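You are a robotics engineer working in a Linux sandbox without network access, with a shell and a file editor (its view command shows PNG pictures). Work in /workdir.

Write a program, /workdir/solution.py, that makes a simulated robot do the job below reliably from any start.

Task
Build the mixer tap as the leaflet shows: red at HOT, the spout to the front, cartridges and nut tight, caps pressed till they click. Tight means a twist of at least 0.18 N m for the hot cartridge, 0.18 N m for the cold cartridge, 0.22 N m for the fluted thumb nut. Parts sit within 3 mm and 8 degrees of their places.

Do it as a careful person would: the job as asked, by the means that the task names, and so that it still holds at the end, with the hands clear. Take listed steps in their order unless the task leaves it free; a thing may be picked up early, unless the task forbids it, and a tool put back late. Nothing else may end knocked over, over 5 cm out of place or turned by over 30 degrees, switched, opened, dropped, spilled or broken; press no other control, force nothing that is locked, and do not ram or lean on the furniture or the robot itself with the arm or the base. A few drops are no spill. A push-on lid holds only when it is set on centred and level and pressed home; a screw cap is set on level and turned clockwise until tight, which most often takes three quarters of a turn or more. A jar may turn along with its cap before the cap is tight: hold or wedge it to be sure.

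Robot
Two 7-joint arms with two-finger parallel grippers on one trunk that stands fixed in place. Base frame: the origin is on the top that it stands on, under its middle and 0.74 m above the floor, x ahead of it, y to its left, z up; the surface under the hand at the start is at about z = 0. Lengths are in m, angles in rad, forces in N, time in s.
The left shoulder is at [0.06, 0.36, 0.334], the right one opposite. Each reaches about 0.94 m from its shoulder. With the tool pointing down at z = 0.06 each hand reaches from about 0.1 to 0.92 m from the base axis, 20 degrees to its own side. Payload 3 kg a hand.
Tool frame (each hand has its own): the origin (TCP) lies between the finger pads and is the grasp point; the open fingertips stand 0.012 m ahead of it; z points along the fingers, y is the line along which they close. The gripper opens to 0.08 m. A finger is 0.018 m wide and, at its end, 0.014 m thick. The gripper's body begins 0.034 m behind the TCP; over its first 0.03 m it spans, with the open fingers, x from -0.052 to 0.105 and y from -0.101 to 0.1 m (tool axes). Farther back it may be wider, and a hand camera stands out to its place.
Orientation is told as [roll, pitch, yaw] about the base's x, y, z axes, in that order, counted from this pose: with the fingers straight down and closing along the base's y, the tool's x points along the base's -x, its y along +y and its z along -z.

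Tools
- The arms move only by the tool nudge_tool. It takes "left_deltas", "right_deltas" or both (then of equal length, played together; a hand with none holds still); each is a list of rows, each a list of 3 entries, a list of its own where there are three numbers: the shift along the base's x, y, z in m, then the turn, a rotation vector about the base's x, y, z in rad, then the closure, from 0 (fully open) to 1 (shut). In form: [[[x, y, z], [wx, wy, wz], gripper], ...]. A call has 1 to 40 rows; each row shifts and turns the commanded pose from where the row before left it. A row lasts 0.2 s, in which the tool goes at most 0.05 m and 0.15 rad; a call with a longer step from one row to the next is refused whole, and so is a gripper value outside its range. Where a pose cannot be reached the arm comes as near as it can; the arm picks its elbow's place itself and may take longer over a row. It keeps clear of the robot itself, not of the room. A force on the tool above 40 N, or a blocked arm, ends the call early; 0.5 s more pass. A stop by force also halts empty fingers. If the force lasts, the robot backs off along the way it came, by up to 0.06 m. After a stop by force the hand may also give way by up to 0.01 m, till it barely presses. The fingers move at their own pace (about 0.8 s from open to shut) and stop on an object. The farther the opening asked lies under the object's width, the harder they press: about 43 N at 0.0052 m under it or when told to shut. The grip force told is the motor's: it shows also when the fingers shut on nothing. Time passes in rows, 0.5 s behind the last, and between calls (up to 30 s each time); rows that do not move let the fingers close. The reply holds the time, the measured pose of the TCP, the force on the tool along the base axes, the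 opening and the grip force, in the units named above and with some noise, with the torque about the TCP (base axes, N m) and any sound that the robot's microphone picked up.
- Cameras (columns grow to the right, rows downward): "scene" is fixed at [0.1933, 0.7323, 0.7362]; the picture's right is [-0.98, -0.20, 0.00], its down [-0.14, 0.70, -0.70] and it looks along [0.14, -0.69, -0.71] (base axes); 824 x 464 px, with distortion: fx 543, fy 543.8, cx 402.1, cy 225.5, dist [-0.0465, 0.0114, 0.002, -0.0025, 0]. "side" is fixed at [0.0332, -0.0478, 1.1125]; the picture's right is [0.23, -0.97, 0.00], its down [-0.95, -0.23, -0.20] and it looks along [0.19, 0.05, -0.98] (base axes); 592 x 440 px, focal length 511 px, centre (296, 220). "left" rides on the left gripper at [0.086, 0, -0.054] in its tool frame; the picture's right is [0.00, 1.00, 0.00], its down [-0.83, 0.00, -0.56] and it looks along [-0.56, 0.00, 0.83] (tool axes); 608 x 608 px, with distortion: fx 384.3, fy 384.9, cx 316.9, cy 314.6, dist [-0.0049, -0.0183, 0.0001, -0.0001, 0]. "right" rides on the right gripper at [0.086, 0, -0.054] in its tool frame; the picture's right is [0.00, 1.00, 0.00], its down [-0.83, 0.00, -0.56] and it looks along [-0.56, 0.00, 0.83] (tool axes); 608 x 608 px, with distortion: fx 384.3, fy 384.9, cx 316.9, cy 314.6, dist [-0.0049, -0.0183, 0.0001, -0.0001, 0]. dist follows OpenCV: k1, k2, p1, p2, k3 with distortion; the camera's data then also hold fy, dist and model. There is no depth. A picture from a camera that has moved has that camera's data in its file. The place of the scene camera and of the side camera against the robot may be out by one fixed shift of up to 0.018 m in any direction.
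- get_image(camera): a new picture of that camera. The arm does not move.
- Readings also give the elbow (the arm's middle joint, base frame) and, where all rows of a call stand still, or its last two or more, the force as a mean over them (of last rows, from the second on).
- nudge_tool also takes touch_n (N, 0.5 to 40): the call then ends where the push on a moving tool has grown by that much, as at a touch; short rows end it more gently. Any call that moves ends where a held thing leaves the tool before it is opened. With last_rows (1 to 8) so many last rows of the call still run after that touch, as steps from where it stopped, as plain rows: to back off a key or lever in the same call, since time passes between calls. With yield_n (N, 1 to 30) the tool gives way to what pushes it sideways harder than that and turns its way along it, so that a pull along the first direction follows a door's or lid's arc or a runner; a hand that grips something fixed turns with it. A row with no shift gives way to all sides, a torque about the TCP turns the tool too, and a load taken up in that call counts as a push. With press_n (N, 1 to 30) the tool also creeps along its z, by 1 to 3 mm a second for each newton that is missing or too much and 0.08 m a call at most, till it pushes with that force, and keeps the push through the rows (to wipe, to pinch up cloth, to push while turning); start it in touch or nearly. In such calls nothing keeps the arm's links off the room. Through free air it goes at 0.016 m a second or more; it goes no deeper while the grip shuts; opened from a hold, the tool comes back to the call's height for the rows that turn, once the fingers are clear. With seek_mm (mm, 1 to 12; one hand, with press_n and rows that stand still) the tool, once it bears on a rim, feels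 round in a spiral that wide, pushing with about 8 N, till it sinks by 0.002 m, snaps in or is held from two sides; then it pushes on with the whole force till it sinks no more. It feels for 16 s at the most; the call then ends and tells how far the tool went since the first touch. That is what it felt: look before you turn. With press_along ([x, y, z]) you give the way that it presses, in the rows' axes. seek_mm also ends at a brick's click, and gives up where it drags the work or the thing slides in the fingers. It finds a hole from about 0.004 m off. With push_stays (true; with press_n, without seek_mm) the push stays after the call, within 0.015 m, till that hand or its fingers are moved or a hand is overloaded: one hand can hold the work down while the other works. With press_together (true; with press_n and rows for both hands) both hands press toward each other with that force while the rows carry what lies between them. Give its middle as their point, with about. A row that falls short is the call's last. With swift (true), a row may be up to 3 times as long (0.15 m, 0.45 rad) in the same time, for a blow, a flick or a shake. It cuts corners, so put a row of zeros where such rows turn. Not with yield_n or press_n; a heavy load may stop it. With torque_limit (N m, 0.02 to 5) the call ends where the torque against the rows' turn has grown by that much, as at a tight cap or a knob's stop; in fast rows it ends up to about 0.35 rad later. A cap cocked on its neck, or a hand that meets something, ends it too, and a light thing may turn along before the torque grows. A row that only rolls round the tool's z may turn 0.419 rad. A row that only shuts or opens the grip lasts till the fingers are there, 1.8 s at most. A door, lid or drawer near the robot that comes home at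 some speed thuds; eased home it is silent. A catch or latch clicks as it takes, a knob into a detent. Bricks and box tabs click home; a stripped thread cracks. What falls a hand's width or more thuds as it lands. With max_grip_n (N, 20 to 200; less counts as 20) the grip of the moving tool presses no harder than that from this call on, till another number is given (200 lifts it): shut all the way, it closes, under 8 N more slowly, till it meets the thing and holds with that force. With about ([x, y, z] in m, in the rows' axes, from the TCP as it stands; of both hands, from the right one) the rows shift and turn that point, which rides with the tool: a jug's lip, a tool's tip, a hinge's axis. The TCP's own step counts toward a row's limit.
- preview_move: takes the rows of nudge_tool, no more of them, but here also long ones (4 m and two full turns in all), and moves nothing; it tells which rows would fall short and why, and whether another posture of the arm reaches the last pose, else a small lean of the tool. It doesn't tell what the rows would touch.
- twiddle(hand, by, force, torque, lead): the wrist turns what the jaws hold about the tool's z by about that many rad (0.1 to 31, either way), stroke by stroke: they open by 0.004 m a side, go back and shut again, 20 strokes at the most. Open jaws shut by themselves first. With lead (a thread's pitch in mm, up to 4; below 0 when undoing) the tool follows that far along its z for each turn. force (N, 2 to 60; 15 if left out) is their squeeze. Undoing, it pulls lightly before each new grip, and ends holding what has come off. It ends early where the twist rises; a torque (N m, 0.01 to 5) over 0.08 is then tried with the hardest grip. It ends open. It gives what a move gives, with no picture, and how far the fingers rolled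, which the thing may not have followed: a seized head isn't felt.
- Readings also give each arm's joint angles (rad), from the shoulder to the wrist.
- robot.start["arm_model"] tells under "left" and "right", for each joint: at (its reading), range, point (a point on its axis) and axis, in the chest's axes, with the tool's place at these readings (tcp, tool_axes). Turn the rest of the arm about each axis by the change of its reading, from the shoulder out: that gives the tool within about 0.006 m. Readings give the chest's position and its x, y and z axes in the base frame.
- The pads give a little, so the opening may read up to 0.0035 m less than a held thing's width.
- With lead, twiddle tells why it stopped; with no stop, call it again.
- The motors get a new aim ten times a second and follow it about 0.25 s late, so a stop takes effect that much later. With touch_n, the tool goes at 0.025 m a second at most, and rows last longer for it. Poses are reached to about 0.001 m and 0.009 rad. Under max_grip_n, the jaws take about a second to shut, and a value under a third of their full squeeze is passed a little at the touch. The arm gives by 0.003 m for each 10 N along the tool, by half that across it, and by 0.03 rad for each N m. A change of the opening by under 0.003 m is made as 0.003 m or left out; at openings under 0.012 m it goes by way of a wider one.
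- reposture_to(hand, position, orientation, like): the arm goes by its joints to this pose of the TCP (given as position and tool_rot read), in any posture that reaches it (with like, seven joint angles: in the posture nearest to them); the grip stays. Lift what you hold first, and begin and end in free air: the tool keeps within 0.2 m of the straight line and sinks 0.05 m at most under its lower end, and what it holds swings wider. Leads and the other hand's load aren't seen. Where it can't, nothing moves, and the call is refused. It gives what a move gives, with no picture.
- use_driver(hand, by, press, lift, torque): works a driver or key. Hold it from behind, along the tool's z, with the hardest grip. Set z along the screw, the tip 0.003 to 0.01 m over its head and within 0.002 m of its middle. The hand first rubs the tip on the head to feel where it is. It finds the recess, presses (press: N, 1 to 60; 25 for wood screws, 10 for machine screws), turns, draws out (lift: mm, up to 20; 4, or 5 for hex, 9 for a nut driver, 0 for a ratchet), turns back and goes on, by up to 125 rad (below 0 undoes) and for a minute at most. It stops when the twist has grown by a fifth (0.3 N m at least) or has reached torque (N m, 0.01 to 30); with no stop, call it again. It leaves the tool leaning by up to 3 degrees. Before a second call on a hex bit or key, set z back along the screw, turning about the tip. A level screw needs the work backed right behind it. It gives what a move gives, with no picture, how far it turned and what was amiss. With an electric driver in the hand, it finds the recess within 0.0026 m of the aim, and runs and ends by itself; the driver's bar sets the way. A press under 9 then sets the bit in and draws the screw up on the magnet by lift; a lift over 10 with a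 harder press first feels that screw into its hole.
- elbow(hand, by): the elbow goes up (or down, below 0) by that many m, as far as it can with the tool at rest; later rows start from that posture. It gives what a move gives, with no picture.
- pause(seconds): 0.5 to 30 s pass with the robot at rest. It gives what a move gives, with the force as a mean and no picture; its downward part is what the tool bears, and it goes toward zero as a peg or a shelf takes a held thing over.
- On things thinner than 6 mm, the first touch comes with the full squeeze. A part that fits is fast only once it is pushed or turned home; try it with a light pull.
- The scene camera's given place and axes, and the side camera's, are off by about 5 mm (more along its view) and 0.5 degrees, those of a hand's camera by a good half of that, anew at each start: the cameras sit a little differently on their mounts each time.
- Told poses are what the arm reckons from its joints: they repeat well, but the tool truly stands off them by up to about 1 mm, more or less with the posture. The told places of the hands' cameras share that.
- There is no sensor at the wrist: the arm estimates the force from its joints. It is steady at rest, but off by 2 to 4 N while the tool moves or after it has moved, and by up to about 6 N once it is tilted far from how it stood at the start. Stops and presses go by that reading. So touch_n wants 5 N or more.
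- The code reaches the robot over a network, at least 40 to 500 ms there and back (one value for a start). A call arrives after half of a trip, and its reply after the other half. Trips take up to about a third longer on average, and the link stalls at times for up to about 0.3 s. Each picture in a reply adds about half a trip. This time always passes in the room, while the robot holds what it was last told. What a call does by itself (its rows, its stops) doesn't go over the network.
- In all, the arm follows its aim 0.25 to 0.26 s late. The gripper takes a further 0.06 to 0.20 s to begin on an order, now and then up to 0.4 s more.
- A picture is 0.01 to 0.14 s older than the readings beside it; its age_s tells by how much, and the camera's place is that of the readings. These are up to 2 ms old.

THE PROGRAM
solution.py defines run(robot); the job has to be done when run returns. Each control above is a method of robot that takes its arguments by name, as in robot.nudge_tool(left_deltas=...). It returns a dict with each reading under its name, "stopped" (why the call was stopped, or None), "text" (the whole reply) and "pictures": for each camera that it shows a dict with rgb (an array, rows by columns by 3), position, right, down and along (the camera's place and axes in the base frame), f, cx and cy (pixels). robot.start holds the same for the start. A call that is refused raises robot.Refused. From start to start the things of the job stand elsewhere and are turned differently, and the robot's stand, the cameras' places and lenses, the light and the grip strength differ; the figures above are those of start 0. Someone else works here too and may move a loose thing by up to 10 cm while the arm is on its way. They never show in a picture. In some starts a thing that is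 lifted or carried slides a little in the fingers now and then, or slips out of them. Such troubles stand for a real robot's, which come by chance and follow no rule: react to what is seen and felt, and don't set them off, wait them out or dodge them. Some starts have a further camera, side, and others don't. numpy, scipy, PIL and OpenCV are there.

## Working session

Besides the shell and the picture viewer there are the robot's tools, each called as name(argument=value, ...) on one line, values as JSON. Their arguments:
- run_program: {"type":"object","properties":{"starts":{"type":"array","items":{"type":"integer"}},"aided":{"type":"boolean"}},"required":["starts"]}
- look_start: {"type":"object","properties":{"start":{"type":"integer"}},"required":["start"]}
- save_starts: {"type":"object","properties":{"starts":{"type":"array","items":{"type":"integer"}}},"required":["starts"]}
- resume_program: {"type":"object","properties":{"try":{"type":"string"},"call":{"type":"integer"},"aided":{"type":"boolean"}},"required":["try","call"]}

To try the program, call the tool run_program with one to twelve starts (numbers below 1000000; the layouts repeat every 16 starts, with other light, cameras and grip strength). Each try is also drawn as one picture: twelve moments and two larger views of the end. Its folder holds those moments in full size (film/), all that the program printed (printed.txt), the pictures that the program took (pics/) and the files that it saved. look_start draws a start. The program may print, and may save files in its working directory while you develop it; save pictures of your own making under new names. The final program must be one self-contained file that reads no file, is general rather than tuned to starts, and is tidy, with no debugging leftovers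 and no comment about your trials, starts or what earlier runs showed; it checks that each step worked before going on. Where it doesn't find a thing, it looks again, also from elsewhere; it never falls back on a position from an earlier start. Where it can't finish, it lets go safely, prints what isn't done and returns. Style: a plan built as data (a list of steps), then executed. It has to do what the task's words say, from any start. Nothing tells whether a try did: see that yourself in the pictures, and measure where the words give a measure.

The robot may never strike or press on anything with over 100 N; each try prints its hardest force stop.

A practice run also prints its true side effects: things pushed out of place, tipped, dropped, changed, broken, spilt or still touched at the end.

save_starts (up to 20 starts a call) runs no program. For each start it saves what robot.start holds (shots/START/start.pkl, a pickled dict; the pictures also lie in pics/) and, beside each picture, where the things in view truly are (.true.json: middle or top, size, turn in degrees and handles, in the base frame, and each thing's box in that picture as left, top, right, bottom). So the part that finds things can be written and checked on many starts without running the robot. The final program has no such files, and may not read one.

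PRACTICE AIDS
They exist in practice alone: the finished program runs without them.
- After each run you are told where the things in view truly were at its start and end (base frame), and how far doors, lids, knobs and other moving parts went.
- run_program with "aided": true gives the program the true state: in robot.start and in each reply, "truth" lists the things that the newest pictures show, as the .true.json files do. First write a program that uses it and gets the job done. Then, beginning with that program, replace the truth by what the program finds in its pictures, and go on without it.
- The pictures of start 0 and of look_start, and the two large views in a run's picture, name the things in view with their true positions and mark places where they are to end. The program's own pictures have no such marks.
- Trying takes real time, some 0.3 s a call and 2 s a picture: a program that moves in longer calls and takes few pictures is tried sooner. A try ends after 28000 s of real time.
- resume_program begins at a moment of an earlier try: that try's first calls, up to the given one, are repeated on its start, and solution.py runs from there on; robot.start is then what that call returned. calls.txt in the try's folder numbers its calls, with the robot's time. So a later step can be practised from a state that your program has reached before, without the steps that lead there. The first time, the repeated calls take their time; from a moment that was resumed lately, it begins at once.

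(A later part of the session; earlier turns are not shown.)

View /workdir/tmp/ends.png

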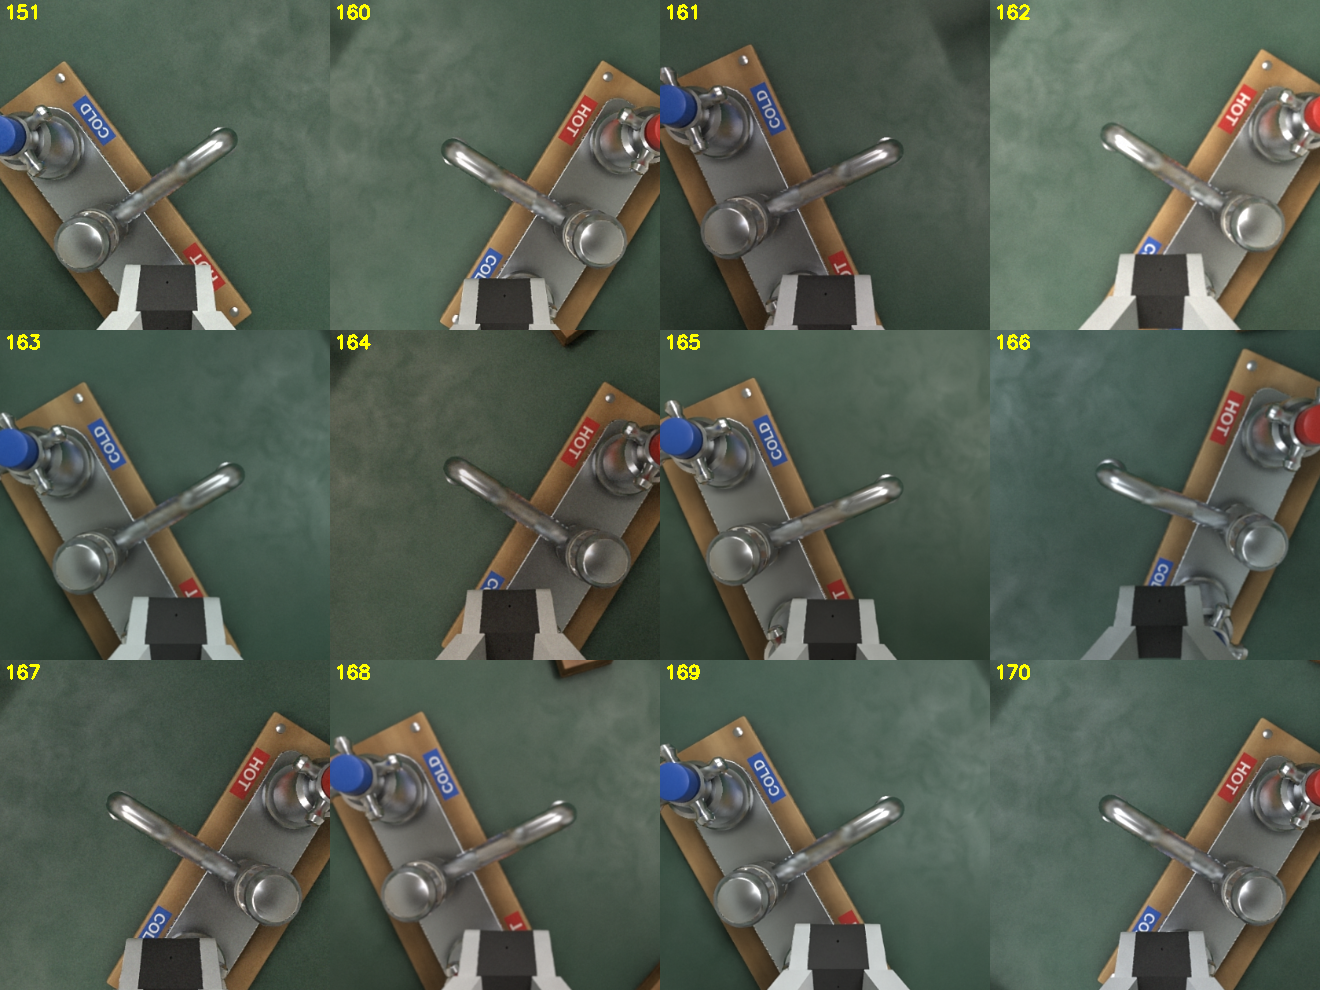

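run_program(starts=[171,172,173,174,175,176,177,179,180,181,182,188])

```text
start 171: the program ran to its end; ended at 1360 s after 612 calls; force stops 2, the hardest at 75 N; side effects: none; picture: runs/075_start171/film.png
truly, at the start (base frame, m): wide flange middle [0.451, 0.05, 0.005], turned -172.0 degrees; seal ring middle [0.345, 0.17, 0.027], turned -97.0 degrees; bell shroud middle [0.532, 0.045, 0.022], turned -122.0 degrees; spindle bush middle [0.267, 0.075, 0.006], turned -112.0 degrees; cross handle middle [0.141, 0.162, 0.007], turned -108.0 degrees; slip ring middle [0.332, 0.063, 0.027], turned -97.0 degrees; wide flange middle [0.488, -0.039, 0.005], turned -177.0 degrees; seal ring middle [0.181, -0.249, 0.027], turned -82.0 degrees; bell shroud middle [0.204, -0.167, 0.022], turned 125.0 degrees; spindle bush middle [0.189, -0.436, 0.006], turned 29.0 degrees; cross handle middle [0.5, -0.341, 0.007], turned -113.0 degrees; slip ring middle [0.195, -0.356, 0.027], turned -82.0 degrees; swivel spout middle [0.226, -0.054, 0.023], turned 46.0 degrees; hot cartridge middle [0.338, 0.116, 0.034], turned -97.0 degrees; index cap middle [0.5, 0.159, 0.006], turned -93.0 degrees; cold cartridge middle [0.188, -0.303, 0.034], turned -82.0 degrees
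truly, at the end (base frame, m): wide flange middle [0.369, -0.208, 0.029], turned -172.0 degrees; seal ring middle [0.37, -0.052, 0.049], turned -81.0 degrees; bell shroud middle [0.369, -0.052, 0.056], turned -162.0 degrees; spindle bush middle [0.37, -0.052, 0.083], turned -132.0 degrees; cross handle middle [0.371, -0.051, 0.084], turned -90.0 degrees; slip ring middle [0.37, -0.13, 0.043], turned -121.0 degrees; wide flange middle [0.369, -0.052, 0.029], turned -177.0 degrees; seal ring middle [0.37, -0.208, 0.049], turned -100.0 degrees; bell shroud middle [0.37, -0.209, 0.056], turned 145.0 degrees; spindle bush middle [0.37, -0.208, 0.083], turned 91.0 degrees; cross handle middle [0.371, -0.208, 0.084], turned -90.0 degrees; slip ring middle [0.371, -0.13, 0.079], turned -84.0 degrees; swivel spout middle [0.32, -0.132, 0.068], turned -88.0 degrees; hot cartridge middle [0.37, -0.052, 0.069], turned -95.0 degrees; index cap middle [0.37, -0.052, 0.098], turned -73.0 degrees; cold cartridge middle [0.37, -0.208, 0.069], turned -114.0 degrees
While trying to set the handle on the hot seat: the handle slipped out of the left hand.
While trying to set the nut on the middle seat: the nut slipped out of the left hand.
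While trying to check that the spout has stayed at the front: the spout has turned along with the nut.
The tap is built.

start 172: the program ran to its end; ended at 1358 s after 558 calls; force stops 0; side effects: none; picture: runs/075_start172/film.png
truly, at the start (base frame, m): wide flange middle [0.182, 0.711, 0.005], turned 38.0 degrees; seal ring middle [0.197, 0.593, 0.027], turned -104.0 degrees; bell shroud middle [0.479, 0.618, 0.022], turned 31.0 degrees; spindle bush middle [0.479, 0.426, 0.006], turned -64.0 degrees; cross handle middle [0.377, 0.495, 0.007], turned -106.0 degrees; slip ring middle [0.17, 0.489, 0.027], turned -104.0 degrees; wide flange middle [0.4, 0.025, 0.005], turned -94.0 degrees; seal ring middle [0.174, 0.12, 0.027], turned -75.0 degrees; bell shroud middle [0.303, 0.012, 0.022], turned 165.0 degrees; spindle bush middle [0.417, 0.105, 0.006], turned -148.0 degrees; cross handle middle [0.224, -0.087, 0.007], turned 179.0 degrees; slip ring middle [0.202, 0.016, 0.027], turned -75.0 degrees; swivel spout middle [0.239, 0.348, 0.023], turned 179.0 degrees; hot cartridge middle [0.183, 0.541, 0.034], turned -104.0 degrees; index cap middle [0.308, 0.553, 0.006], turned -78.0 degrees; cold cartridge middle [0.188, 0.068, 0.034], turned -75.0 degrees
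truly, at the end (base frame, m): wide flange middle [0.37, 0.192, 0.029], turned -82.0 degrees; bell shroud middle [0.37, 0.347, 0.056], turned 172.0 degrees; spindle bush middle [0.37, 0.348, 0.083], turned 97.0 degrees; cross handle middle [0.37, 0.349, 0.084], turned -180.0 degrees; wide flange middle [0.369, 0.348, 0.029], turned -94.0 degrees; seal ring middle [0.37, 0.348, 0.049], turned 100.0 degrees; bell shroud middle [0.371, 0.191, 0.056], turned -135.0 degrees; spindle bush middle [0.37, 0.192, 0.083], turned -128.0 degrees; cross handle middle [0.371, 0.193, 0.084], turned -180.0 degrees; slip ring middle [0.371, 0.269, 0.079], turned -85.0 degrees; swivel spout middle [0.32, 0.269, 0.068], turned -90.0 degrees; index cap middle [0.37, 0.348, 0.098], turned -118.0 degrees; cold cartridge middle [0.37, 0.192, 0.069], turned -18.0 degrees; index cap middle [0.37, 0.192, 0.098], turned 102.0 degrees; fluted thumb nut middle [0.37, 0.27, 0.092], turned 137.0 degrees
While trying to set the cold cartridge on the cold seat: the cold cartridge lies otherwise than it seemed.
While trying to set the bush on the cold seat: the hand met something on its way down to the bush.
While trying to set the slip ring on the middle seat: the left hand cannot bring the slip ring to its place.
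The tap is built.

start 173: the program ran to its end; ended at 1672 s after 668 calls; force stops 1, the hardest at 40 N; side effects: none; picture: runs/075_start173/film.png
truly, at the start (base frame, m): wide flange middle [0.52, -0.066, 0.005], turned -106.0 degrees; seal ring middle [0.091, 0.139, 0.027], turned -61.0 degrees; bell shroud middle [0.114, -0.074, 0.022], turned 33.0 degrees; spindle bush middle [0.417, 0.056, 0.006], turned -101.0 degrees; cross handle middle [0.358, 0.128, 0.007], turned -23.0 degrees; slip ring middle [0.143, 0.044, 0.027], turned -61.0 degrees; wide flange middle [0.378, -0.597, 0.005], turned -1.0 degrees; seal ring middle [0.247, -0.35, 0.027], turned -121.0 degrees; bell shroud middle [0.112, -0.159, 0.022], turned 53.0 degrees; spindle bush middle [0.461, -0.126, 0.006], turned 143.0 degrees; cross handle middle [0.526, -0.167, 0.007], turned 168.0 degrees; slip ring middle [0.193, -0.443, 0.027], turned -121.0 degrees; swivel spout middle [0.235, -0.042, 0.023], turned 5.0 degrees; hot cartridge middle [0.117, 0.092, 0.034], turned -61.0 degrees; index cap middle [0.365, 0.059, 0.006], turned -93.0 degrees; cold cartridge middle [0.22, -0.396, 0.034], turned -121.0 degrees
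truly, at the end (base frame, m): wide flange middle [0.369, -0.052, 0.029], turned -106.0 degrees; seal ring middle [0.37, -0.208, 0.049], turned -118.0 degrees; bell shroud middle [0.369, -0.052, 0.056], turned 52.0 degrees; spindle bush middle [0.37, -0.052, 0.083], turned -102.0 degrees; cross handle middle [0.37, -0.052, 0.084], turned 0.0 degrees; slip ring middle [0.37, -0.13, 0.043], turned -42.0 degrees; wide flange middle [0.369, -0.208, 0.029], turned 56.0 degrees; seal ring middle [0.37, -0.052, 0.049], turned -81.0 degrees; bell shroud middle [0.369, -0.207, 0.056], turned 15.0 degrees; spindle bush middle [0.37, -0.208, 0.083], turned -144.0 degrees; cross handle middle [0.37, -0.208, 0.084], turned 180.0 degrees; slip ring middle [0.371, -0.13, 0.079], turned -84.0 degrees; swivel spout middle [0.32, -0.131, 0.068], turned -90.0 degrees; hot cartridge middle [0.37, -0.052, 0.069], turned -17.0 degrees; index cap middle [0.37, -0.052, 0.098], turned -93.0 degrees; cold cartridge middle [0.37, -0.208, 0.069], turned -117.0 degrees
While trying to set the flange on the cold seat: the flange slipped out of the right hand.
While trying to set the flange on the cold seat: the flange slipped out of the right hand.
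While trying to set the bell on the hot seat: the right arm cannot reach down there.
While trying to set the bell on the hot seat: the right arm cannot reach down there.
While trying to set the bush on the hot seat: the bush slipped out of the right hand.
While trying to set the blue cap on the cold seat: the blue cap slipped out of the right hand.
The tap is built.

start 174: the program ran to its end; ended at 1253 s after 510 calls; force stops 0; side effects: none; picture: runs/075_start174/film.png
truly, at the start (base frame, m): wide flange middle [0.111, 0.19, 0.005], turned -9.0 degrees; seal ring middle [0.254, 0.228, 0.027], turned -87.0 degrees; bell shroud middle [0.128, -0.138, 0.022], turned 107.0 degrees; spindle bush middle [0.353, 0.273, 0.006], turned -100.0 degrees; cross handle middle [0.504, -0.074, 0.007], turned 67.0 degrees; slip ring middle [0.26, 0.12, 0.027], turned -87.0 degrees; wide flange middle [0.443, -0.544, 0.005], turned -131.0 degrees; seal ring middle [0.255, -0.295, 0.027], turned -75.0 degrees; bell shroud middle [0.484, -0.218, 0.022], turned -11.0 degrees; spindle bush middle [0.142, -0.204, 0.006], turned -54.0 degrees; cross handle middle [0.383, -0.376, 0.007], turned -72.0 degrees; slip ring middle [0.282, -0.399, 0.027], turned -75.0 degrees; swivel spout middle [0.244, -0.104, 0.023], turned -5.0 degrees; hot cartridge middle [0.257, 0.174, 0.034], turned -87.0 degrees; index cap middle [0.485, 0.133, 0.006], turned 83.0 degrees; cold cartridge middle [0.269, -0.347, 0.034], turned -75.0 degrees
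truly, at the end (base frame, m): wide flange middle [0.37, -0.051, 0.029], turned 71.0 degrees; seal ring middle [0.37, -0.208, 0.049], turned -138.0 degrees; bell shroud middle [0.369, -0.209, 0.056], turned 67.0 degrees; spindle bush middle [0.37, -0.208, 0.083], turned -140.0 degrees; cross handle middle [0.369, -0.052, 0.084], turned 90.0 degrees; slip ring middle [0.37, -0.131, 0.043], turned -62.0 degrees; wide flange middle [0.37, -0.207, 0.029], turned -72.0 degrees; seal ring middle [0.37, -0.052, 0.049], turned -100.0 degrees; bell shroud middle [0.369, -0.052, 0.056], turned -11.0 degrees; spindle bush middle [0.37, -0.052, 0.083], turned -114.0 degrees; cross handle middle [0.37, -0.208, 0.084], turned -90.0 degrees; slip ring middle [0.371, -0.13, 0.079], turned -26.0 degrees; swivel spout middle [0.32, -0.13, 0.068], turned -91.0 degrees; hot cartridge middle [0.37, -0.052, 0.069], turned -116.0 degrees; index cap middle [0.37, -0.052, 0.098], turned 96.0 degrees; cold cartridge middle [0.37, -0.208, 0.069], turned -57.0 degrees
The tap is built.

start 175: the program ran to its end; ended at 1366 s after 557 calls; force stops 2, the hardest at 40 N; side effects: none; picture: runs/075_start175/film.png
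truly, at the start (base frame, m): wide flange middle [0.494, 0.064, 0.005], turned -15.0 degrees; seal ring middle [0.262, 0.457, 0.027], turned -84.0 degrees; bell shroud middle [0.104, 0.235, 0.022], turned -35.0 degrees; spindle bush middle [0.366, 0.354, 0.006], turned 43.0 degrees; cross handle middle [0.496, 0.167, 0.007], turned -168.0 degrees; slip ring middle [0.274, 0.35, 0.027], turned -84.0 degrees; wide flange middle [0.302, -0.409, 0.005], turned -165.0 degrees; seal ring middle [0.351, -0.12, 0.027], turned -92.0 degrees; bell shroud middle [0.269, -0.258, 0.022], turned 87.0 degrees; spindle bush middle [0.171, -0.179, 0.006], turned -92.0 degrees; cross handle middle [0.502, -0.058, 0.007], turned -6.0 degrees; slip ring middle [0.348, -0.228, 0.027], turned -92.0 degrees; swivel spout middle [0.228, 0.142, 0.023], turned 128.0 degrees; hot cartridge middle [0.268, 0.403, 0.034], turned -84.0 degrees; index cap middle [0.41, 0.389, 0.006], turned -72.0 degrees; cold cartridge middle [0.349, -0.174, 0.034], turned -92.0 degrees
truly, at the end (base frame, m): wide flange middle [0.369, 0.148, 0.029], turned -15.0 degrees; seal ring middle [0.37, -0.008, 0.049], turned 180.0 degrees; bell shroud middle [0.37, 0.148, 0.056], turned 26.0 degrees; spindle bush middle [0.371, 0.148, 0.083], turned 3.0 degrees; cross handle middle [0.371, 0.148, 0.084], turned -180.0 degrees; slip ring middle [0.37, 0.069, 0.043], turned -81.0 degrees; wide flange middle [0.369, -0.008, 0.029], turned -145.0 degrees; seal ring middle [0.37, 0.148, 0.049], turned -73.0 degrees; bell shroud middle [0.369, -0.008, 0.056], turned 105.0 degrees; spindle bush middle [0.37, -0.008, 0.083], turned -151.0 degrees; cross handle middle [0.369, -0.008, 0.084], turned 0.0 degrees; slip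 ring middle [0.37, 0.069, 0.079], turned 0.0 degrees; swivel spout middle [0.32, 0.069, 0.068], turned -90.0 degrees; hot cartridge middle [0.37, 0.148, 0.069], turned -56.0 degrees; index cap middle [0.37, 0.148, 0.098], turned -111.0 degrees; cold cartridge middle [0.37, -0.008, 0.069], turned -96.0 degrees
While trying to set the flange on the cold seat: the flange is not where it was.
While trying to set the seal on the hot seat: the seal slipped out of the right hand.
The tap is built.

start 176: the program ran to its end; ended at 1247 s after 551 calls; force stops 0; side effects: none; picture: runs/075_start176/film.png
truly, at the start (base frame, m): wide flange middle [0.416, 0.374, 0.005], turned -162.0 degrees; seal ring middle [0.239, 0.346, 0.027], turned -62.0 degrees; bell shroud middle [0.419, 0.202, 0.022], turned -146.0 degrees; spindle bush middle [0.091, 0.0, 0.006], turned 59.0 degrees; cross handle middle [0.122, 0.138, 0.007], turned 32.0 degrees; slip ring middle [0.289, 0.251, 0.027], turned -62.0 degrees; wide flange middle [0.325, -0.433, 0.005], turned 21.0 degrees; seal ring middle [0.17, -0.241, 0.027], turned -76.0 degrees; bell shroud middle [0.27, -0.125, 0.022], turned -177.0 degrees; spindle bush middle [0.291, -0.217, 0.006], turned -59.0 degrees; cross handle middle [0.456, 0.099, 0.007], turned -169.0 degrees; slip ring middle [0.196, -0.346, 0.027], turned -76.0 degrees; swivel spout middle [0.258, 0.068, 0.023], turned -168.0 degrees; hot cartridge middle [0.264, 0.299, 0.034], turned -62.0 degrees; index cap middle [0.46, 0.308, 0.006], turned -88.0 degrees; cold cartridge middle [0.183, -0.293, 0.034], turned -76.0 degrees
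truly, at the end (base frame, m): wide flange middle [0.37, 0.049, 0.029], turned 118.0 degrees; seal ring middle [0.37, 0.048, 0.049], turned -100.0 degrees; bell shroud middle [0.37, 0.049, 0.056], turned 174.0 degrees; cross handle middle [0.37, 0.047, 0.084], turned 0.0 degrees; slip ring middle [0.369, -0.03, 0.043], turned -161.0 degrees; wide flange middle [0.369, -0.108, 0.029], turned 81.0 degrees; seal ring middle [0.37, -0.108, 0.049], turned -121.0 degrees; bell shroud middle [0.369, -0.108, 0.056], turned -177.0 degrees; spindle bush middle [0.369, 0.048, 0.083], turned -80.0 degrees; cross handle middle [0.369, -0.108, 0.084], turned 180.0 degrees; slip ring middle [0.37, -0.03, 0.079], turned -65.0 degrees; swivel spout middle [0.32, -0.031, 0.068], turned -90.0 degrees; hot cartridge middle [0.37, 0.048, 0.069], turned 4.0 degrees; index cap middle [0.37, 0.048, 0.098], turned -147.0 degrees; cold cartridge middle [0.37, -0.108, 0.069], turned -156.0 degrees; index cap middle [0.37, -0.108, 0.098], turned -116.0 degrees
While trying to set the blue cap on the cold seat: the jaws did not close on the blue cap as they should.
The tap is built.

start 177: the program ran to its end; ended at 1464 s after 617 calls; force stops 1, the hardest at 40 N; side effects: none; picture: runs/075_start177/film.png
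truly, at the start (base frame, m): wide flange middle [0.416, 0.026, 0.005], turned -61.0 degrees; seal ring middle [0.185, 0.449, 0.027], turned -78.0 degrees; bell shroud middle [0.293, 0.319, 0.022], turned 133.0 degrees; spindle bush middle [0.386, 0.534, 0.006], turned -176.0 degrees; cross handle middle [0.475, 0.321, 0.007], turned -102.0 degrees; slip ring middle [0.206, 0.343, 0.027], turned -78.0 degrees; wide flange middle [0.207, 0.019, 0.005], turned 70.0 degrees; seal ring middle [0.124, -0.1, 0.027], turned -109.0 degrees; bell shroud middle [0.442, -0.232, 0.022], turned -176.0 degrees; spindle bush middle [0.495, -0.135, 0.006], turned 115.0 degrees; cross handle middle [0.294, -0.14, 0.007], turned -155.0 degrees; slip ring middle [0.089, -0.203, 0.027], turned -109.0 degrees; swivel spout middle [0.148, 0.17, 0.023], turned -173.0 degrees; hot cartridge middle [0.196, 0.396, 0.034], turned -78.0 degrees; index cap middle [0.283, 0.41, 0.006], turned -97.0 degrees; cold cartridge middle [0.106, -0.152, 0.034], turned -109.0 degrees
truly, at the end (base frame, m): wide flange middle [0.319, 0.148, 0.029], turned -22.0 degrees; seal ring middle [0.32, -0.008, 0.049], turned 159.0 degrees; bell shroud middle [0.319, 0.148, 0.056], turned 173.0 degrees; spindle bush middle [0.32, -0.008, 0.083], turned 64.0 degrees; cross handle middle [0.32, 0.147, 0.084], turned -89.0 degrees; slip ring middle [0.32, 0.069, 0.043], turned -83.0 degrees; wide flange middle [0.32, -0.008, 0.029], turned 91.0 degrees; seal ring middle [0.32, 0.148, 0.049], turned -83.0 degrees; bell shroud middle [0.32, -0.008, 0.056], turned -179.0 degrees; spindle bush middle [0.32, 0.148, 0.083], turned 154.0 degrees; cross handle middle [0.319, -0.008, 0.084], turned -180.0 degrees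; slip ring middle [0.32, 0.069, 0.079], turned 173.0 degrees; swivel spout middle [0.27, 0.069, 0.068], turned -90.0 degrees; hot cartridge middle [0.32, 0.148, 0.069], turned -115.0 degrees; index cap middle [0.32, 0.148, 0.098], turned -153.0 degrees; cold cartridge middle [0.32, -0.008, 0.069], turned -115.0 degrees
While trying to set the handle on the hot seat: the handle slipped out of the left hand.
While trying to set the handle on the hot seat: the handle slipped out of the left hand.
While trying to set the spout on the middle seat: the spout did not go onto its place.
While trying to set the nut on the middle seat: the nut slipped out of the left hand.
The tap is built.

start 179: the program ran to its end; ended at 1693 s after 698 calls; force stops 0; side effects: none; picture: runs/075_start179/film.png
truly, at the start (base frame, m): wide flange middle [0.185, 0.187, 0.005], turned 76.0 degrees; seal ring middle [0.313, 0.402, 0.027], turned -110.0 degrees; bell shroud middle [0.388, 0.514, 0.022], turned -179.0 degrees; spindle bush middle [0.476, 0.382, 0.006], turned -124.0 degrees; cross handle middle [0.071, 0.174, 0.007], turned -68.0 degrees; slip ring middle [0.276, 0.301, 0.027], turned -110.0 degrees; wide flange middle [0.496, -0.331, 0.005], turned -117.0 degrees; seal ring middle [0.144, -0.079, 0.027], turned -106.0 degrees; bell shroud middle [0.487, -0.15, 0.022], turned -134.0 degrees; spindle bush middle [0.17, 0.012, 0.006], turned 124.0 degrees; cross handle middle [0.241, -0.387, 0.007], turned 109.0 degrees; slip ring middle [0.114, -0.183, 0.027], turned -106.0 degrees; swivel spout middle [0.273, 0.155, 0.023], turned -10.0 degrees; hot cartridge middle [0.294, 0.352, 0.034], turned -110.0 degrees; index cap middle [0.537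, 0.289, 0.006], turned -66.0 degrees; cold cartridge middle [0.129, -0.131, 0.034], turned -106.0 degrees
truly, at the end (base frame, m): wide flange middle [0.369, 0.147, 0.029], turned 137.0 degrees; seal ring middle [0.37, -0.008, 0.049], turned 106.0 degrees; bell shroud middle [0.37, -0.008, 0.056], turned 121.0 degrees; spindle bush middle [0.37, -0.008, 0.083], turned -170.0 degrees; cross handle middle [0.37, 0.148, 0.084], turned -90.0 degrees; slip ring middle [0.37, 0.069, 0.043], turned -71.0 degrees; wide flange middle [0.369, -0.008, 0.029], turned -38.0 degrees; seal ring middle [0.37, 0.148, 0.049], turned -81.0 degrees; bell shroud middle [0.37, 0.149, 0.056], turned -95.0 degrees; spindle bush middle [0.37, 0.148, 0.083], turned 162.0 degrees; cross handle middle [0.37, -0.007, 0.084], turned -179.0 degrees; slip ring middle [0.371, 0.07, 0.079], turned -144.0 degrees; swivel spout middle [0.32, 0.069, 0.068], turned -89.0 degrees; hot cartridge middle [0.37, 0.148, 0.069], turned -157.0 degrees; index cap middle [0.37, 0.148, 0.098], turned 134.0 degrees; cold cartridge middle [0.37, -0.008, 0.069], turned -160.0 degrees
While trying to set the seal on the hot seat: the seal slipped out of the left hand.
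While trying to centre the seal on the hot seat: the seal does not sit as it should.
While trying to set the seal on the hot seat: the seal is not where it was.
While trying to set the bush on the cold seat: the jaws did not close on the bush as they should.
The tap is built.

start 180: the program ran to its end; ended at 1523 s after 675 calls; force stops 0; side effects: none; picture: runs/075_start180/film.png
truly, at the start (base frame, m): wide flange middle [0.468, 0.189, 0.005], turned -57.0 degrees; seal ring middle [0.296, 0.247, 0.027], turned -111.0 degrees; bell shroud middle [0.546, 0.327, 0.022], turned -167.0 degrees; spindle bush middle [0.377, 0.143, 0.006], turned 14.0 degrees; cross handle middle [0.106, 0.161, 0.007], turned 90.0 degrees; slip ring middle [0.258, 0.146, 0.027], turned -111.0 degrees; wide flange middle [0.527, -0.059, 0.005], turned 75.0 degrees; seal ring middle [0.284, -0.31, 0.027], turned -107.0 degrees; bell shroud middle [0.127, -0.237, 0.022], turned 49.0 degrees; spindle bush middle [0.411, -0.342, 0.006], turned 165.0 degrees; cross handle middle [0.427, -0.235, 0.007], turned 5.0 degrees; slip ring middle [0.252, -0.413, 0.027], turned -107.0 degrees; swivel spout middle [0.205, -0.076, 0.023], turned -102.0 degrees; hot cartridge middle [0.277, 0.197, 0.034], turned -111.0 degrees; index cap middle [0.377, 0.302, 0.006], turned -60.0 degrees; cold cartridge middle [0.268, -0.361, 0.034], turned -107.0 degrees
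truly, at the end (base frame, m): wide flange middle [0.37, 0.049, 0.029], turned 3.0 degrees; seal ring middle [0.37, 0.048, 0.049], turned -161.0 degrees; bell shroud middle [0.37, 0.048, 0.056], turned 134.0 degrees; spindle bush middle [0.37, 0.048, 0.083], turned 14.0 degrees; cross handle middle [0.37, 0.047, 0.084], turned 90.0 degrees; slip ring middle [0.37, -0.03, 0.043], turned -122.0 degrees; wide flange middle [0.37, -0.108, 0.029], turned 15.0 degrees; seal ring middle [0.37, -0.108, 0.049], turned 177.0 degrees; bell shroud middle [0.369, -0.108, 0.056], turned -17.0 degrees; spindle bush middle [0.37, -0.108, 0.083], turned -180.0 degrees; cross handle middle [0.371, -0.108, 0.086], turned 5.0 degrees; slip ring middle [0.37, -0.031, 0.079], turned -44.0 degrees; swivel spout middle [0.32, -0.03, 0.068], turned -91.0 degrees; hot cartridge middle [0.37, 0.048, 0.069], turned -70.0 degrees; index cap middle [0.37, 0.048, 0.098], turned -80.0 degrees; cold cartridge middle [0.37, -0.108, 0.069], turned -178.0 degrees
While trying to set the hot cartridge on the hot seat: the hot cartridge did not go onto its place.
While trying to set the hot cartridge on the hot seat: the hot cartridge slipped out of the left hand.
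While trying to press the part on the cold seat home: the blue cap does not go home.
While trying to set the blue cap on the cold seat: the jaws did not close on the blue cap as they should.
The tap is built.

start 181: the program ran to its end; ended at 1339 s after 586 calls; force stops 0; side effects: none; picture: runs/075_start181/film.png
truly, at the start (base frame, m): wide flange middle [0.171, 0.204, 0.005], turned 157.0 degrees; seal ring middle [0.177, 0.513, 0.027], turned -80.0 degrees; bell shroud middle [0.61, 0.438, 0.022], turned -27.0 degrees; spindle bush middle [0.183, 0.317, 0.006], turned 105.0 degrees; cross handle middle [0.186, 0.625, 0.007], turned 39.0 degrees; slip ring middle [0.197, 0.407, 0.027], turned -80.0 degrees; wide flange middle [0.517, 0.111, 0.005], turned 136.0 degrees; seal ring middle [0.241, -0.081, 0.027], turned -93.0 degrees; bell shroud middle [0.368, -0.206, 0.022], turned 93.0 degrees; spindle bush middle [0.351, -0.11, 0.006], turned -149.0 degrees; cross handle middle [0.11, -0.024, 0.007], turned -108.0 degrees; slip ring middle [0.235, -0.189, 0.027], turned -93.0 degrees; swivel spout middle [0.261, 0.274, 0.023], turned -161.0 degrees; hot cartridge middle [0.187, 0.46, 0.034], turned -80.0 degrees; index cap middle [0.464, 0.431, 0.006], turned 58.0 degrees; cold cartridge middle [0.238, -0.135, 0.034], turned -93.0 degrees
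truly, at the end (base frame, m): wide flange middle [0.369, 0.092, 0.029], turned 179.0 degrees; seal ring middle [0.37, 0.248, 0.049], turned -179.0 degrees; bell shroud middle [0.37, 0.248, 0.056], turned -47.0 degrees; spindle bush middle [0.37, 0.092, 0.083], turned 61.0 degrees; cross handle middle [0.371, 0.091, 0.084], turned -89.0 degrees; slip ring middle [0.369, 0.17, 0.043], turned -156.0 degrees; wide flange middle [0.369, 0.248, 0.029], turned 156.0 degrees; seal ring middle [0.37, 0.092, 0.049], turned -102.0 degrees; bell shroud middle [0.37, 0.092, 0.056], turned 93.0 degrees; spindle bush middle [0.37, 0.248, 0.083], turned -127.0 degrees; cross handle middle [0.37, 0.249, 0.084], turned -90.0 degrees; slip ring middle [0.371, 0.17, 0.079], turned 13.0 degrees; swivel spout middle [0.32, 0.169, 0.068], turned -90.0 degrees; hot cartridge middle [0.37, 0.248, 0.069], turned -115.0 degrees; index cap middle [0.37, 0.248, 0.098], turned 39.0 degrees; cold cartridge middle [0.37, 0.092, 0.069], turned -57.0 degrees
While trying to set the flange on the cold seat: the jaws did not close on the flange as they should.
While trying to set the slip ring on the middle seat: the slip ring slipped out of the left hand.
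The tap is built.

start 182: the program ran to its end; ended at 1482 s after 659 calls; force stops 0; side effects: none; picture: runs/075_start182/film.png
truly, at the start (base frame, m): wide flange middle [0.089, -0.06, 0.005], turned 22.0 degrees; seal ring middle [0.262, 0.041, 0.027], turned -58.0 degrees; bell shroud middle [0.35, 0.212, 0.022], turned 37.0 degrees; spindle bush middle [0.396, 0.033, 0.006], turned 159.0 degrees; cross handle middle [0.154, 0.128, 0.007], turned -114.0 degrees; slip ring middle [0.319, -0.051, 0.027], turned -58.0 degrees; wide flange middle [0.509, -0.31, 0.005], turned 3.0 degrees; seal ring middle [0.145, -0.471, 0.027], turned -60.0 degrees; bell shroud middle [0.538, -0.496, 0.022], turned -91.0 degrees; spindle bush middle [0.295, -0.251, 0.006], turned 46.0 degrees; cross handle middle [0.494, -0.103, 0.007], turned -5.0 degrees; slip ring middle [0.199, -0.565, 0.027], turned -60.0 degrees; swivel spout middle [0.212, -0.244, 0.023], turned -23.0 degrees; hot cartridge middle [0.29, -0.005, 0.034], turned -58.0 degrees; index cap middle [0.275, 0.11, 0.006], turned 27.0 degrees; cold cartridge middle [0.172, -0.518, 0.034], turned -60.0 degrees
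truly, at the end (base frame, m): wide flange middle [0.369, -0.308, 0.029], turned 21.0 degrees; seal ring middle [0.37, -0.152, 0.049], turned -61.0 degrees; bell shroud middle [0.369, -0.151, 0.056], turned 18.0 degrees; cross handle middle [0.37, -0.308, 0.084], turned 0.0 degrees; slip ring middle [0.37, -0.231, 0.043], turned -62.0 degrees; wide flange middle [0.369, -0.152, 0.029], turned 43.0 degrees; bell shroud middle [0.369, -0.308, 0.056], turned 111.0 degrees; cross handle middle [0.369, -0.152, 0.084], turned 0.0 degrees; slip ring middle [0.371, -0.23, 0.079], turned 34.0 degrees; swivel spout middle [0.32, -0.232, 0.068], turned -88.0 degrees; hot cartridge middle [0.37, -0.152, 0.069], turned -37.0 degrees; index cap middle [0.37, -0.152, 0.098], turned 7.0 degrees; index cap middle [0.37, -0.308, 0.098], turned -126.0 degrees; fluted thumb nut middle [0.37, -0.23, 0.092], turned 37.0 degrees
While trying to set the cold cartridge on the cold seat: the cold cartridge slipped out of the right hand.
While trying to set the bell on the cold seat: the bell slipped out of the right hand.
While trying to set the blue cap on the cold seat: the blue cap slipped out of the right hand.
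While trying to set the nut on the middle seat: the nut slipped out of the right hand.
The tap is built.

start 188: the program ran to its end; ended at 1420 s after 570 calls; force stops 2, the hardest at 40 N; side effects: none; picture: runs/075_start188/film.png
truly, at the start (base frame, m): wide flange middle [0.182, 0.711, 0.005], turned 38.0 degrees; seal ring middle [0.196, 0.594, 0.027], turned -104.0 degrees; bell shroud middle [0.479, 0.618, 0.022], turned 31.0 degrees; spindle bush middle [0.479, 0.426, 0.006], turned -64.0 degrees; cross handle middle [0.377, 0.495, 0.007], turned -106.0 degrees; slip ring middle [0.17, 0.489, 0.027], turned -104.0 degrees; wide flange middle [0.4, 0.025, 0.005], turned -94.0 degrees; seal ring middle [0.174, 0.12, 0.027], turned -75.0 degrees; bell shroud middle [0.303, 0.012, 0.022], turned 165.0 degrees; spindle bush middle [0.417, 0.105, 0.006], turned -148.0 degrees; cross handle middle [0.224, -0.087, 0.007], turned 179.0 degrees; slip ring middle [0.202, 0.016, 0.027], turned -75.0 degrees; swivel spout middle [0.239, 0.348, 0.023], turned 179.0 degrees; hot cartridge middle [0.183, 0.541, 0.034], turned -104.0 degrees; index cap middle [0.308, 0.553, 0.006], turned -78.0 degrees; cold cartridge middle [0.188, 0.068, 0.034], turned -75.0 degrees
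truly, at the end (base frame, m): wide flange middle [0.369, 0.192, 0.029], turned -82.0 degrees; bell shroud middle [0.369, 0.347, 0.056], turned 172.0 degrees; spindle bush middle [0.37, 0.348, 0.083], turned 90.0 degrees; cross handle middle [0.37, 0.349, 0.084], turned 180.0 degrees; wide flange middle [0.369, 0.348, 0.029], turned -93.0 degrees; seal ring middle [0.37, 0.348, 0.049], turned -159.0 degrees; bell shroud middle [0.369, 0.192, 0.056], turned -175.0 degrees; spindle bush middle [0.37, 0.192, 0.083], turned -129.0 degrees; cross handle middle [0.37, 0.193, 0.084], turned -180.0 degrees; slip ring middle [0.37, 0.27, 0.079], turned -65.0 degrees; swivel spout middle [0.32, 0.27, 0.068], turned -91.0 degrees; index cap middle [0.37, 0.348, 0.098], turned -116.0 degrees; cold cartridge middle [0.37, 0.192, 0.069], turned -39.0 degrees; index cap middle [0.37, 0.192, 0.098], turned 101.0 degrees; fluted thumb nut middle [0.37, 0.27, 0.092], turned 119.0 degrees
While trying to set the bush on the cold seat: the hand met something on its way down to the bush.
While trying to set the slip ring on the middle seat: the left hand cannot bring the slip ring to its place.
The tap is built.
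```

```bash
cd /workdir && cmp solution.py tmp/final_E.py && echo same && ls runs/075_start180/pics | grep png | tail -22 | tr '\n' ' '; echo; awk '$1>=440 && $1<=620 {printf "%s:%s:%s ", $1,$2,substr($4,1,3)}' runs/075_start180/calls.txt; echo; grep -v "nudge_tool$\|reposture_to$\|preview_move$\|get_image$" runs/075_start171/calls.txt | cut -c1-200; python - <<'EOF'
import cv2,numpy as np,glob
fs=sorted(glob.glob('/workdir/runs/075_start180/pics/*.png'))[-16:]
ims=[]
for f in fs:
    im=cv2.resize(cv2.imread(f)[110:490,124:504],(320,320)); cv2.putText(im,f.split('/')[-1][:-4],(4,18),0,0.6,(0,255,255),2); ims.append(im)
cv2.imwrite('/workdir/tmp/e180.png',np.vstack([np.hstack(ims[i:i+4]) for i in range(0,16,4)]))
EOF
```

```text
same
534_right.png 542_right.png 544_right.png 546_right.png 548_right.png 550_right.png 552_right.png 555_right.png 557_right.png 573_right.png 575_right.png 577_right.png 579_right.png 582_right.png 584_right.png 589_right.png 625_right.png 641_right.png 657_right.png 675_left.png 688_left.png 732_left.png 
440:963.5:nud 441:965.9:nud 442:968.3:nud 443:969.9:nud 444:970.7:nud 445:971.9:nud 446:972.7:nud 447:974.9:nud 448:980.6:rep 449:980.7:pre 450:984.9:nud 451:985.0:get 452:986.1:nud 453:988.3:nud 454:989.5:nud 455:990.1:pre 456:996.0:nud 457:997.7:nud 458:999.7:nud 459:1001.2:nud 460:1002.5:nud 461:1003.3:nud 462:1004.1:nud 463:1005.5:nud 464:1007.2:rep 465:1007.3:pre 466:1008.3:nud 467:1011.8:nud 468:1014.2:nud 469:1016.6:nud 470:1019.1:nud 471:1021.5:nud 472:1023.2:nud 473:1024.0:nud 474:1030.8:nud 475:1032.3:nud 476:1033.2:nud 477:1034.4:nud 478:1035.2:nud 479:1040.4:nud 480:1042.0:rep 481:1042.1:pre 482:1042.9:nud 483:1043.0:get 484:1044.1:nud 485:1046.3:nud 486:1047.3:nud 487:1048.5:nud 488:1049.8:nud 489:1050.6:nud 490:1054.0:rep 491:1054.1:get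 492:1056.1:rep 493:1056.2:get 494:1057.7:rep 495:1057.8:get 496:1061.3:rep 497:1061.4:get 498:1067.2:rep 499:1067.2:get 500:1071.7:rep 501:1071.8:get 502:1075.0:rep 503:1075.1:get 504:1080.6:rep 505:1080.7:get 506:1096.4:nud 507:1097.6:rep 508:1097.7:pre 509:1098.5:nud 510:1099.5:nud 511:1101.8:nud 512:1103.0:nud 513:1103.8:pre 514:1107.8:nud 515:1109.2:nud 516:1110.2:nud 517:1111.4:nud 518:1112.2:nud 519:1113.4:nud 520:1115.6:rep 521:1115.7:get 522:1119.2:rep 523:1119.3:get 524:1125.0:rep 525:1125.2:get 526:1130.4:rep 527:1130.5:get 528:1133.8:rep 529:1133.9:get 530:1139.0:rep 531:1139.1:get 532:1142.5:nud 533:1144.5:rep 534:1144.6:pre 535:1148.8:nud 536:1148.9:get 537:1150.0:nud 538:1152.2:nud 539:1153.7:nud 540:1155.6:nud 541:1156.8:nud 542:1158.5:rep 543:1158.5:pre 544:1159.8:nud 545:1161.6:nud 546:1162.9:nud 547:1164.4:nud 548:1165.7:nud 549:1166.5:nud 550:1167.3:nud 551:1168.7:nud 552:1172.0:rep 553:1172.1:pre 554:1173.1:nud 555:1176.6:nud 556:1179.0:nud 557:1181.4:nud 558:1183.8:nud 559:1186.2:nud 560:1187.8:nud 561:1188.6:nud 562:1195.5:nud 563:1197.2:nud 564:1198.0:nud 565:1199.2:nud 566:1200.0:nud 567:1203.5:nud 568:1205.9:rep 569:1206.0:pre 570:1210.1:nud 571:1210.2:get 572:1211.3:nud 573:1213.5:nud 574:1214.8:nud 575:1215.4:pre 576:1221.1:nud 577:1224.2:nud 578:1228.8:nud 579:1230.7:nud 580:1232.2:nud 581:1233.0:nud 582:1233.8:nud 583:1234.9:nud 584:1236.3:rep 585:1236.5:pre 586:1239.9:nud 587:1240.0:get 588:1241.2:nud 589:1243.4:nud 590:1244.6:nud 591:1245.0:pre 592:1249.2:nud 593:1255.5:nud 594:1256.5:nud 595:1257.7:nud 596:1258.8:nud 597:1259.5:nud 598:1264.2:nud 599:1267.2:rep 600:1267.3:pre 601:1270.5:nud 602:1270.6:get 603:1271.7:nud 604:1273.9:nud 605:1275.6:nud 606:1276.2:pre 607:1284.8:nud 608:1286.5:nud 609:1289.6:nud 610:1290.6:nud 611:1292.0:nud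 612:1293.3:nud 613:1294.1:nud 614:1294.9:nud 615:1299.0:rep 616:1300.2:nud 617:1303.5:rep 618:1303.5:pre 619:1307.7:nud 620:1307.8:get 
187 336.9 s twiddle
195 387.6 s twiddle
227 472.7 s twiddle
235 523.2 s twiddle
547 1132.5 s twiddle
555 1175.7 s twiddle
563 1219.3 s twiddle
571 1271.2 s twiddle
589 1312.7 s twiddle
599 1341.9 s twiddle
```

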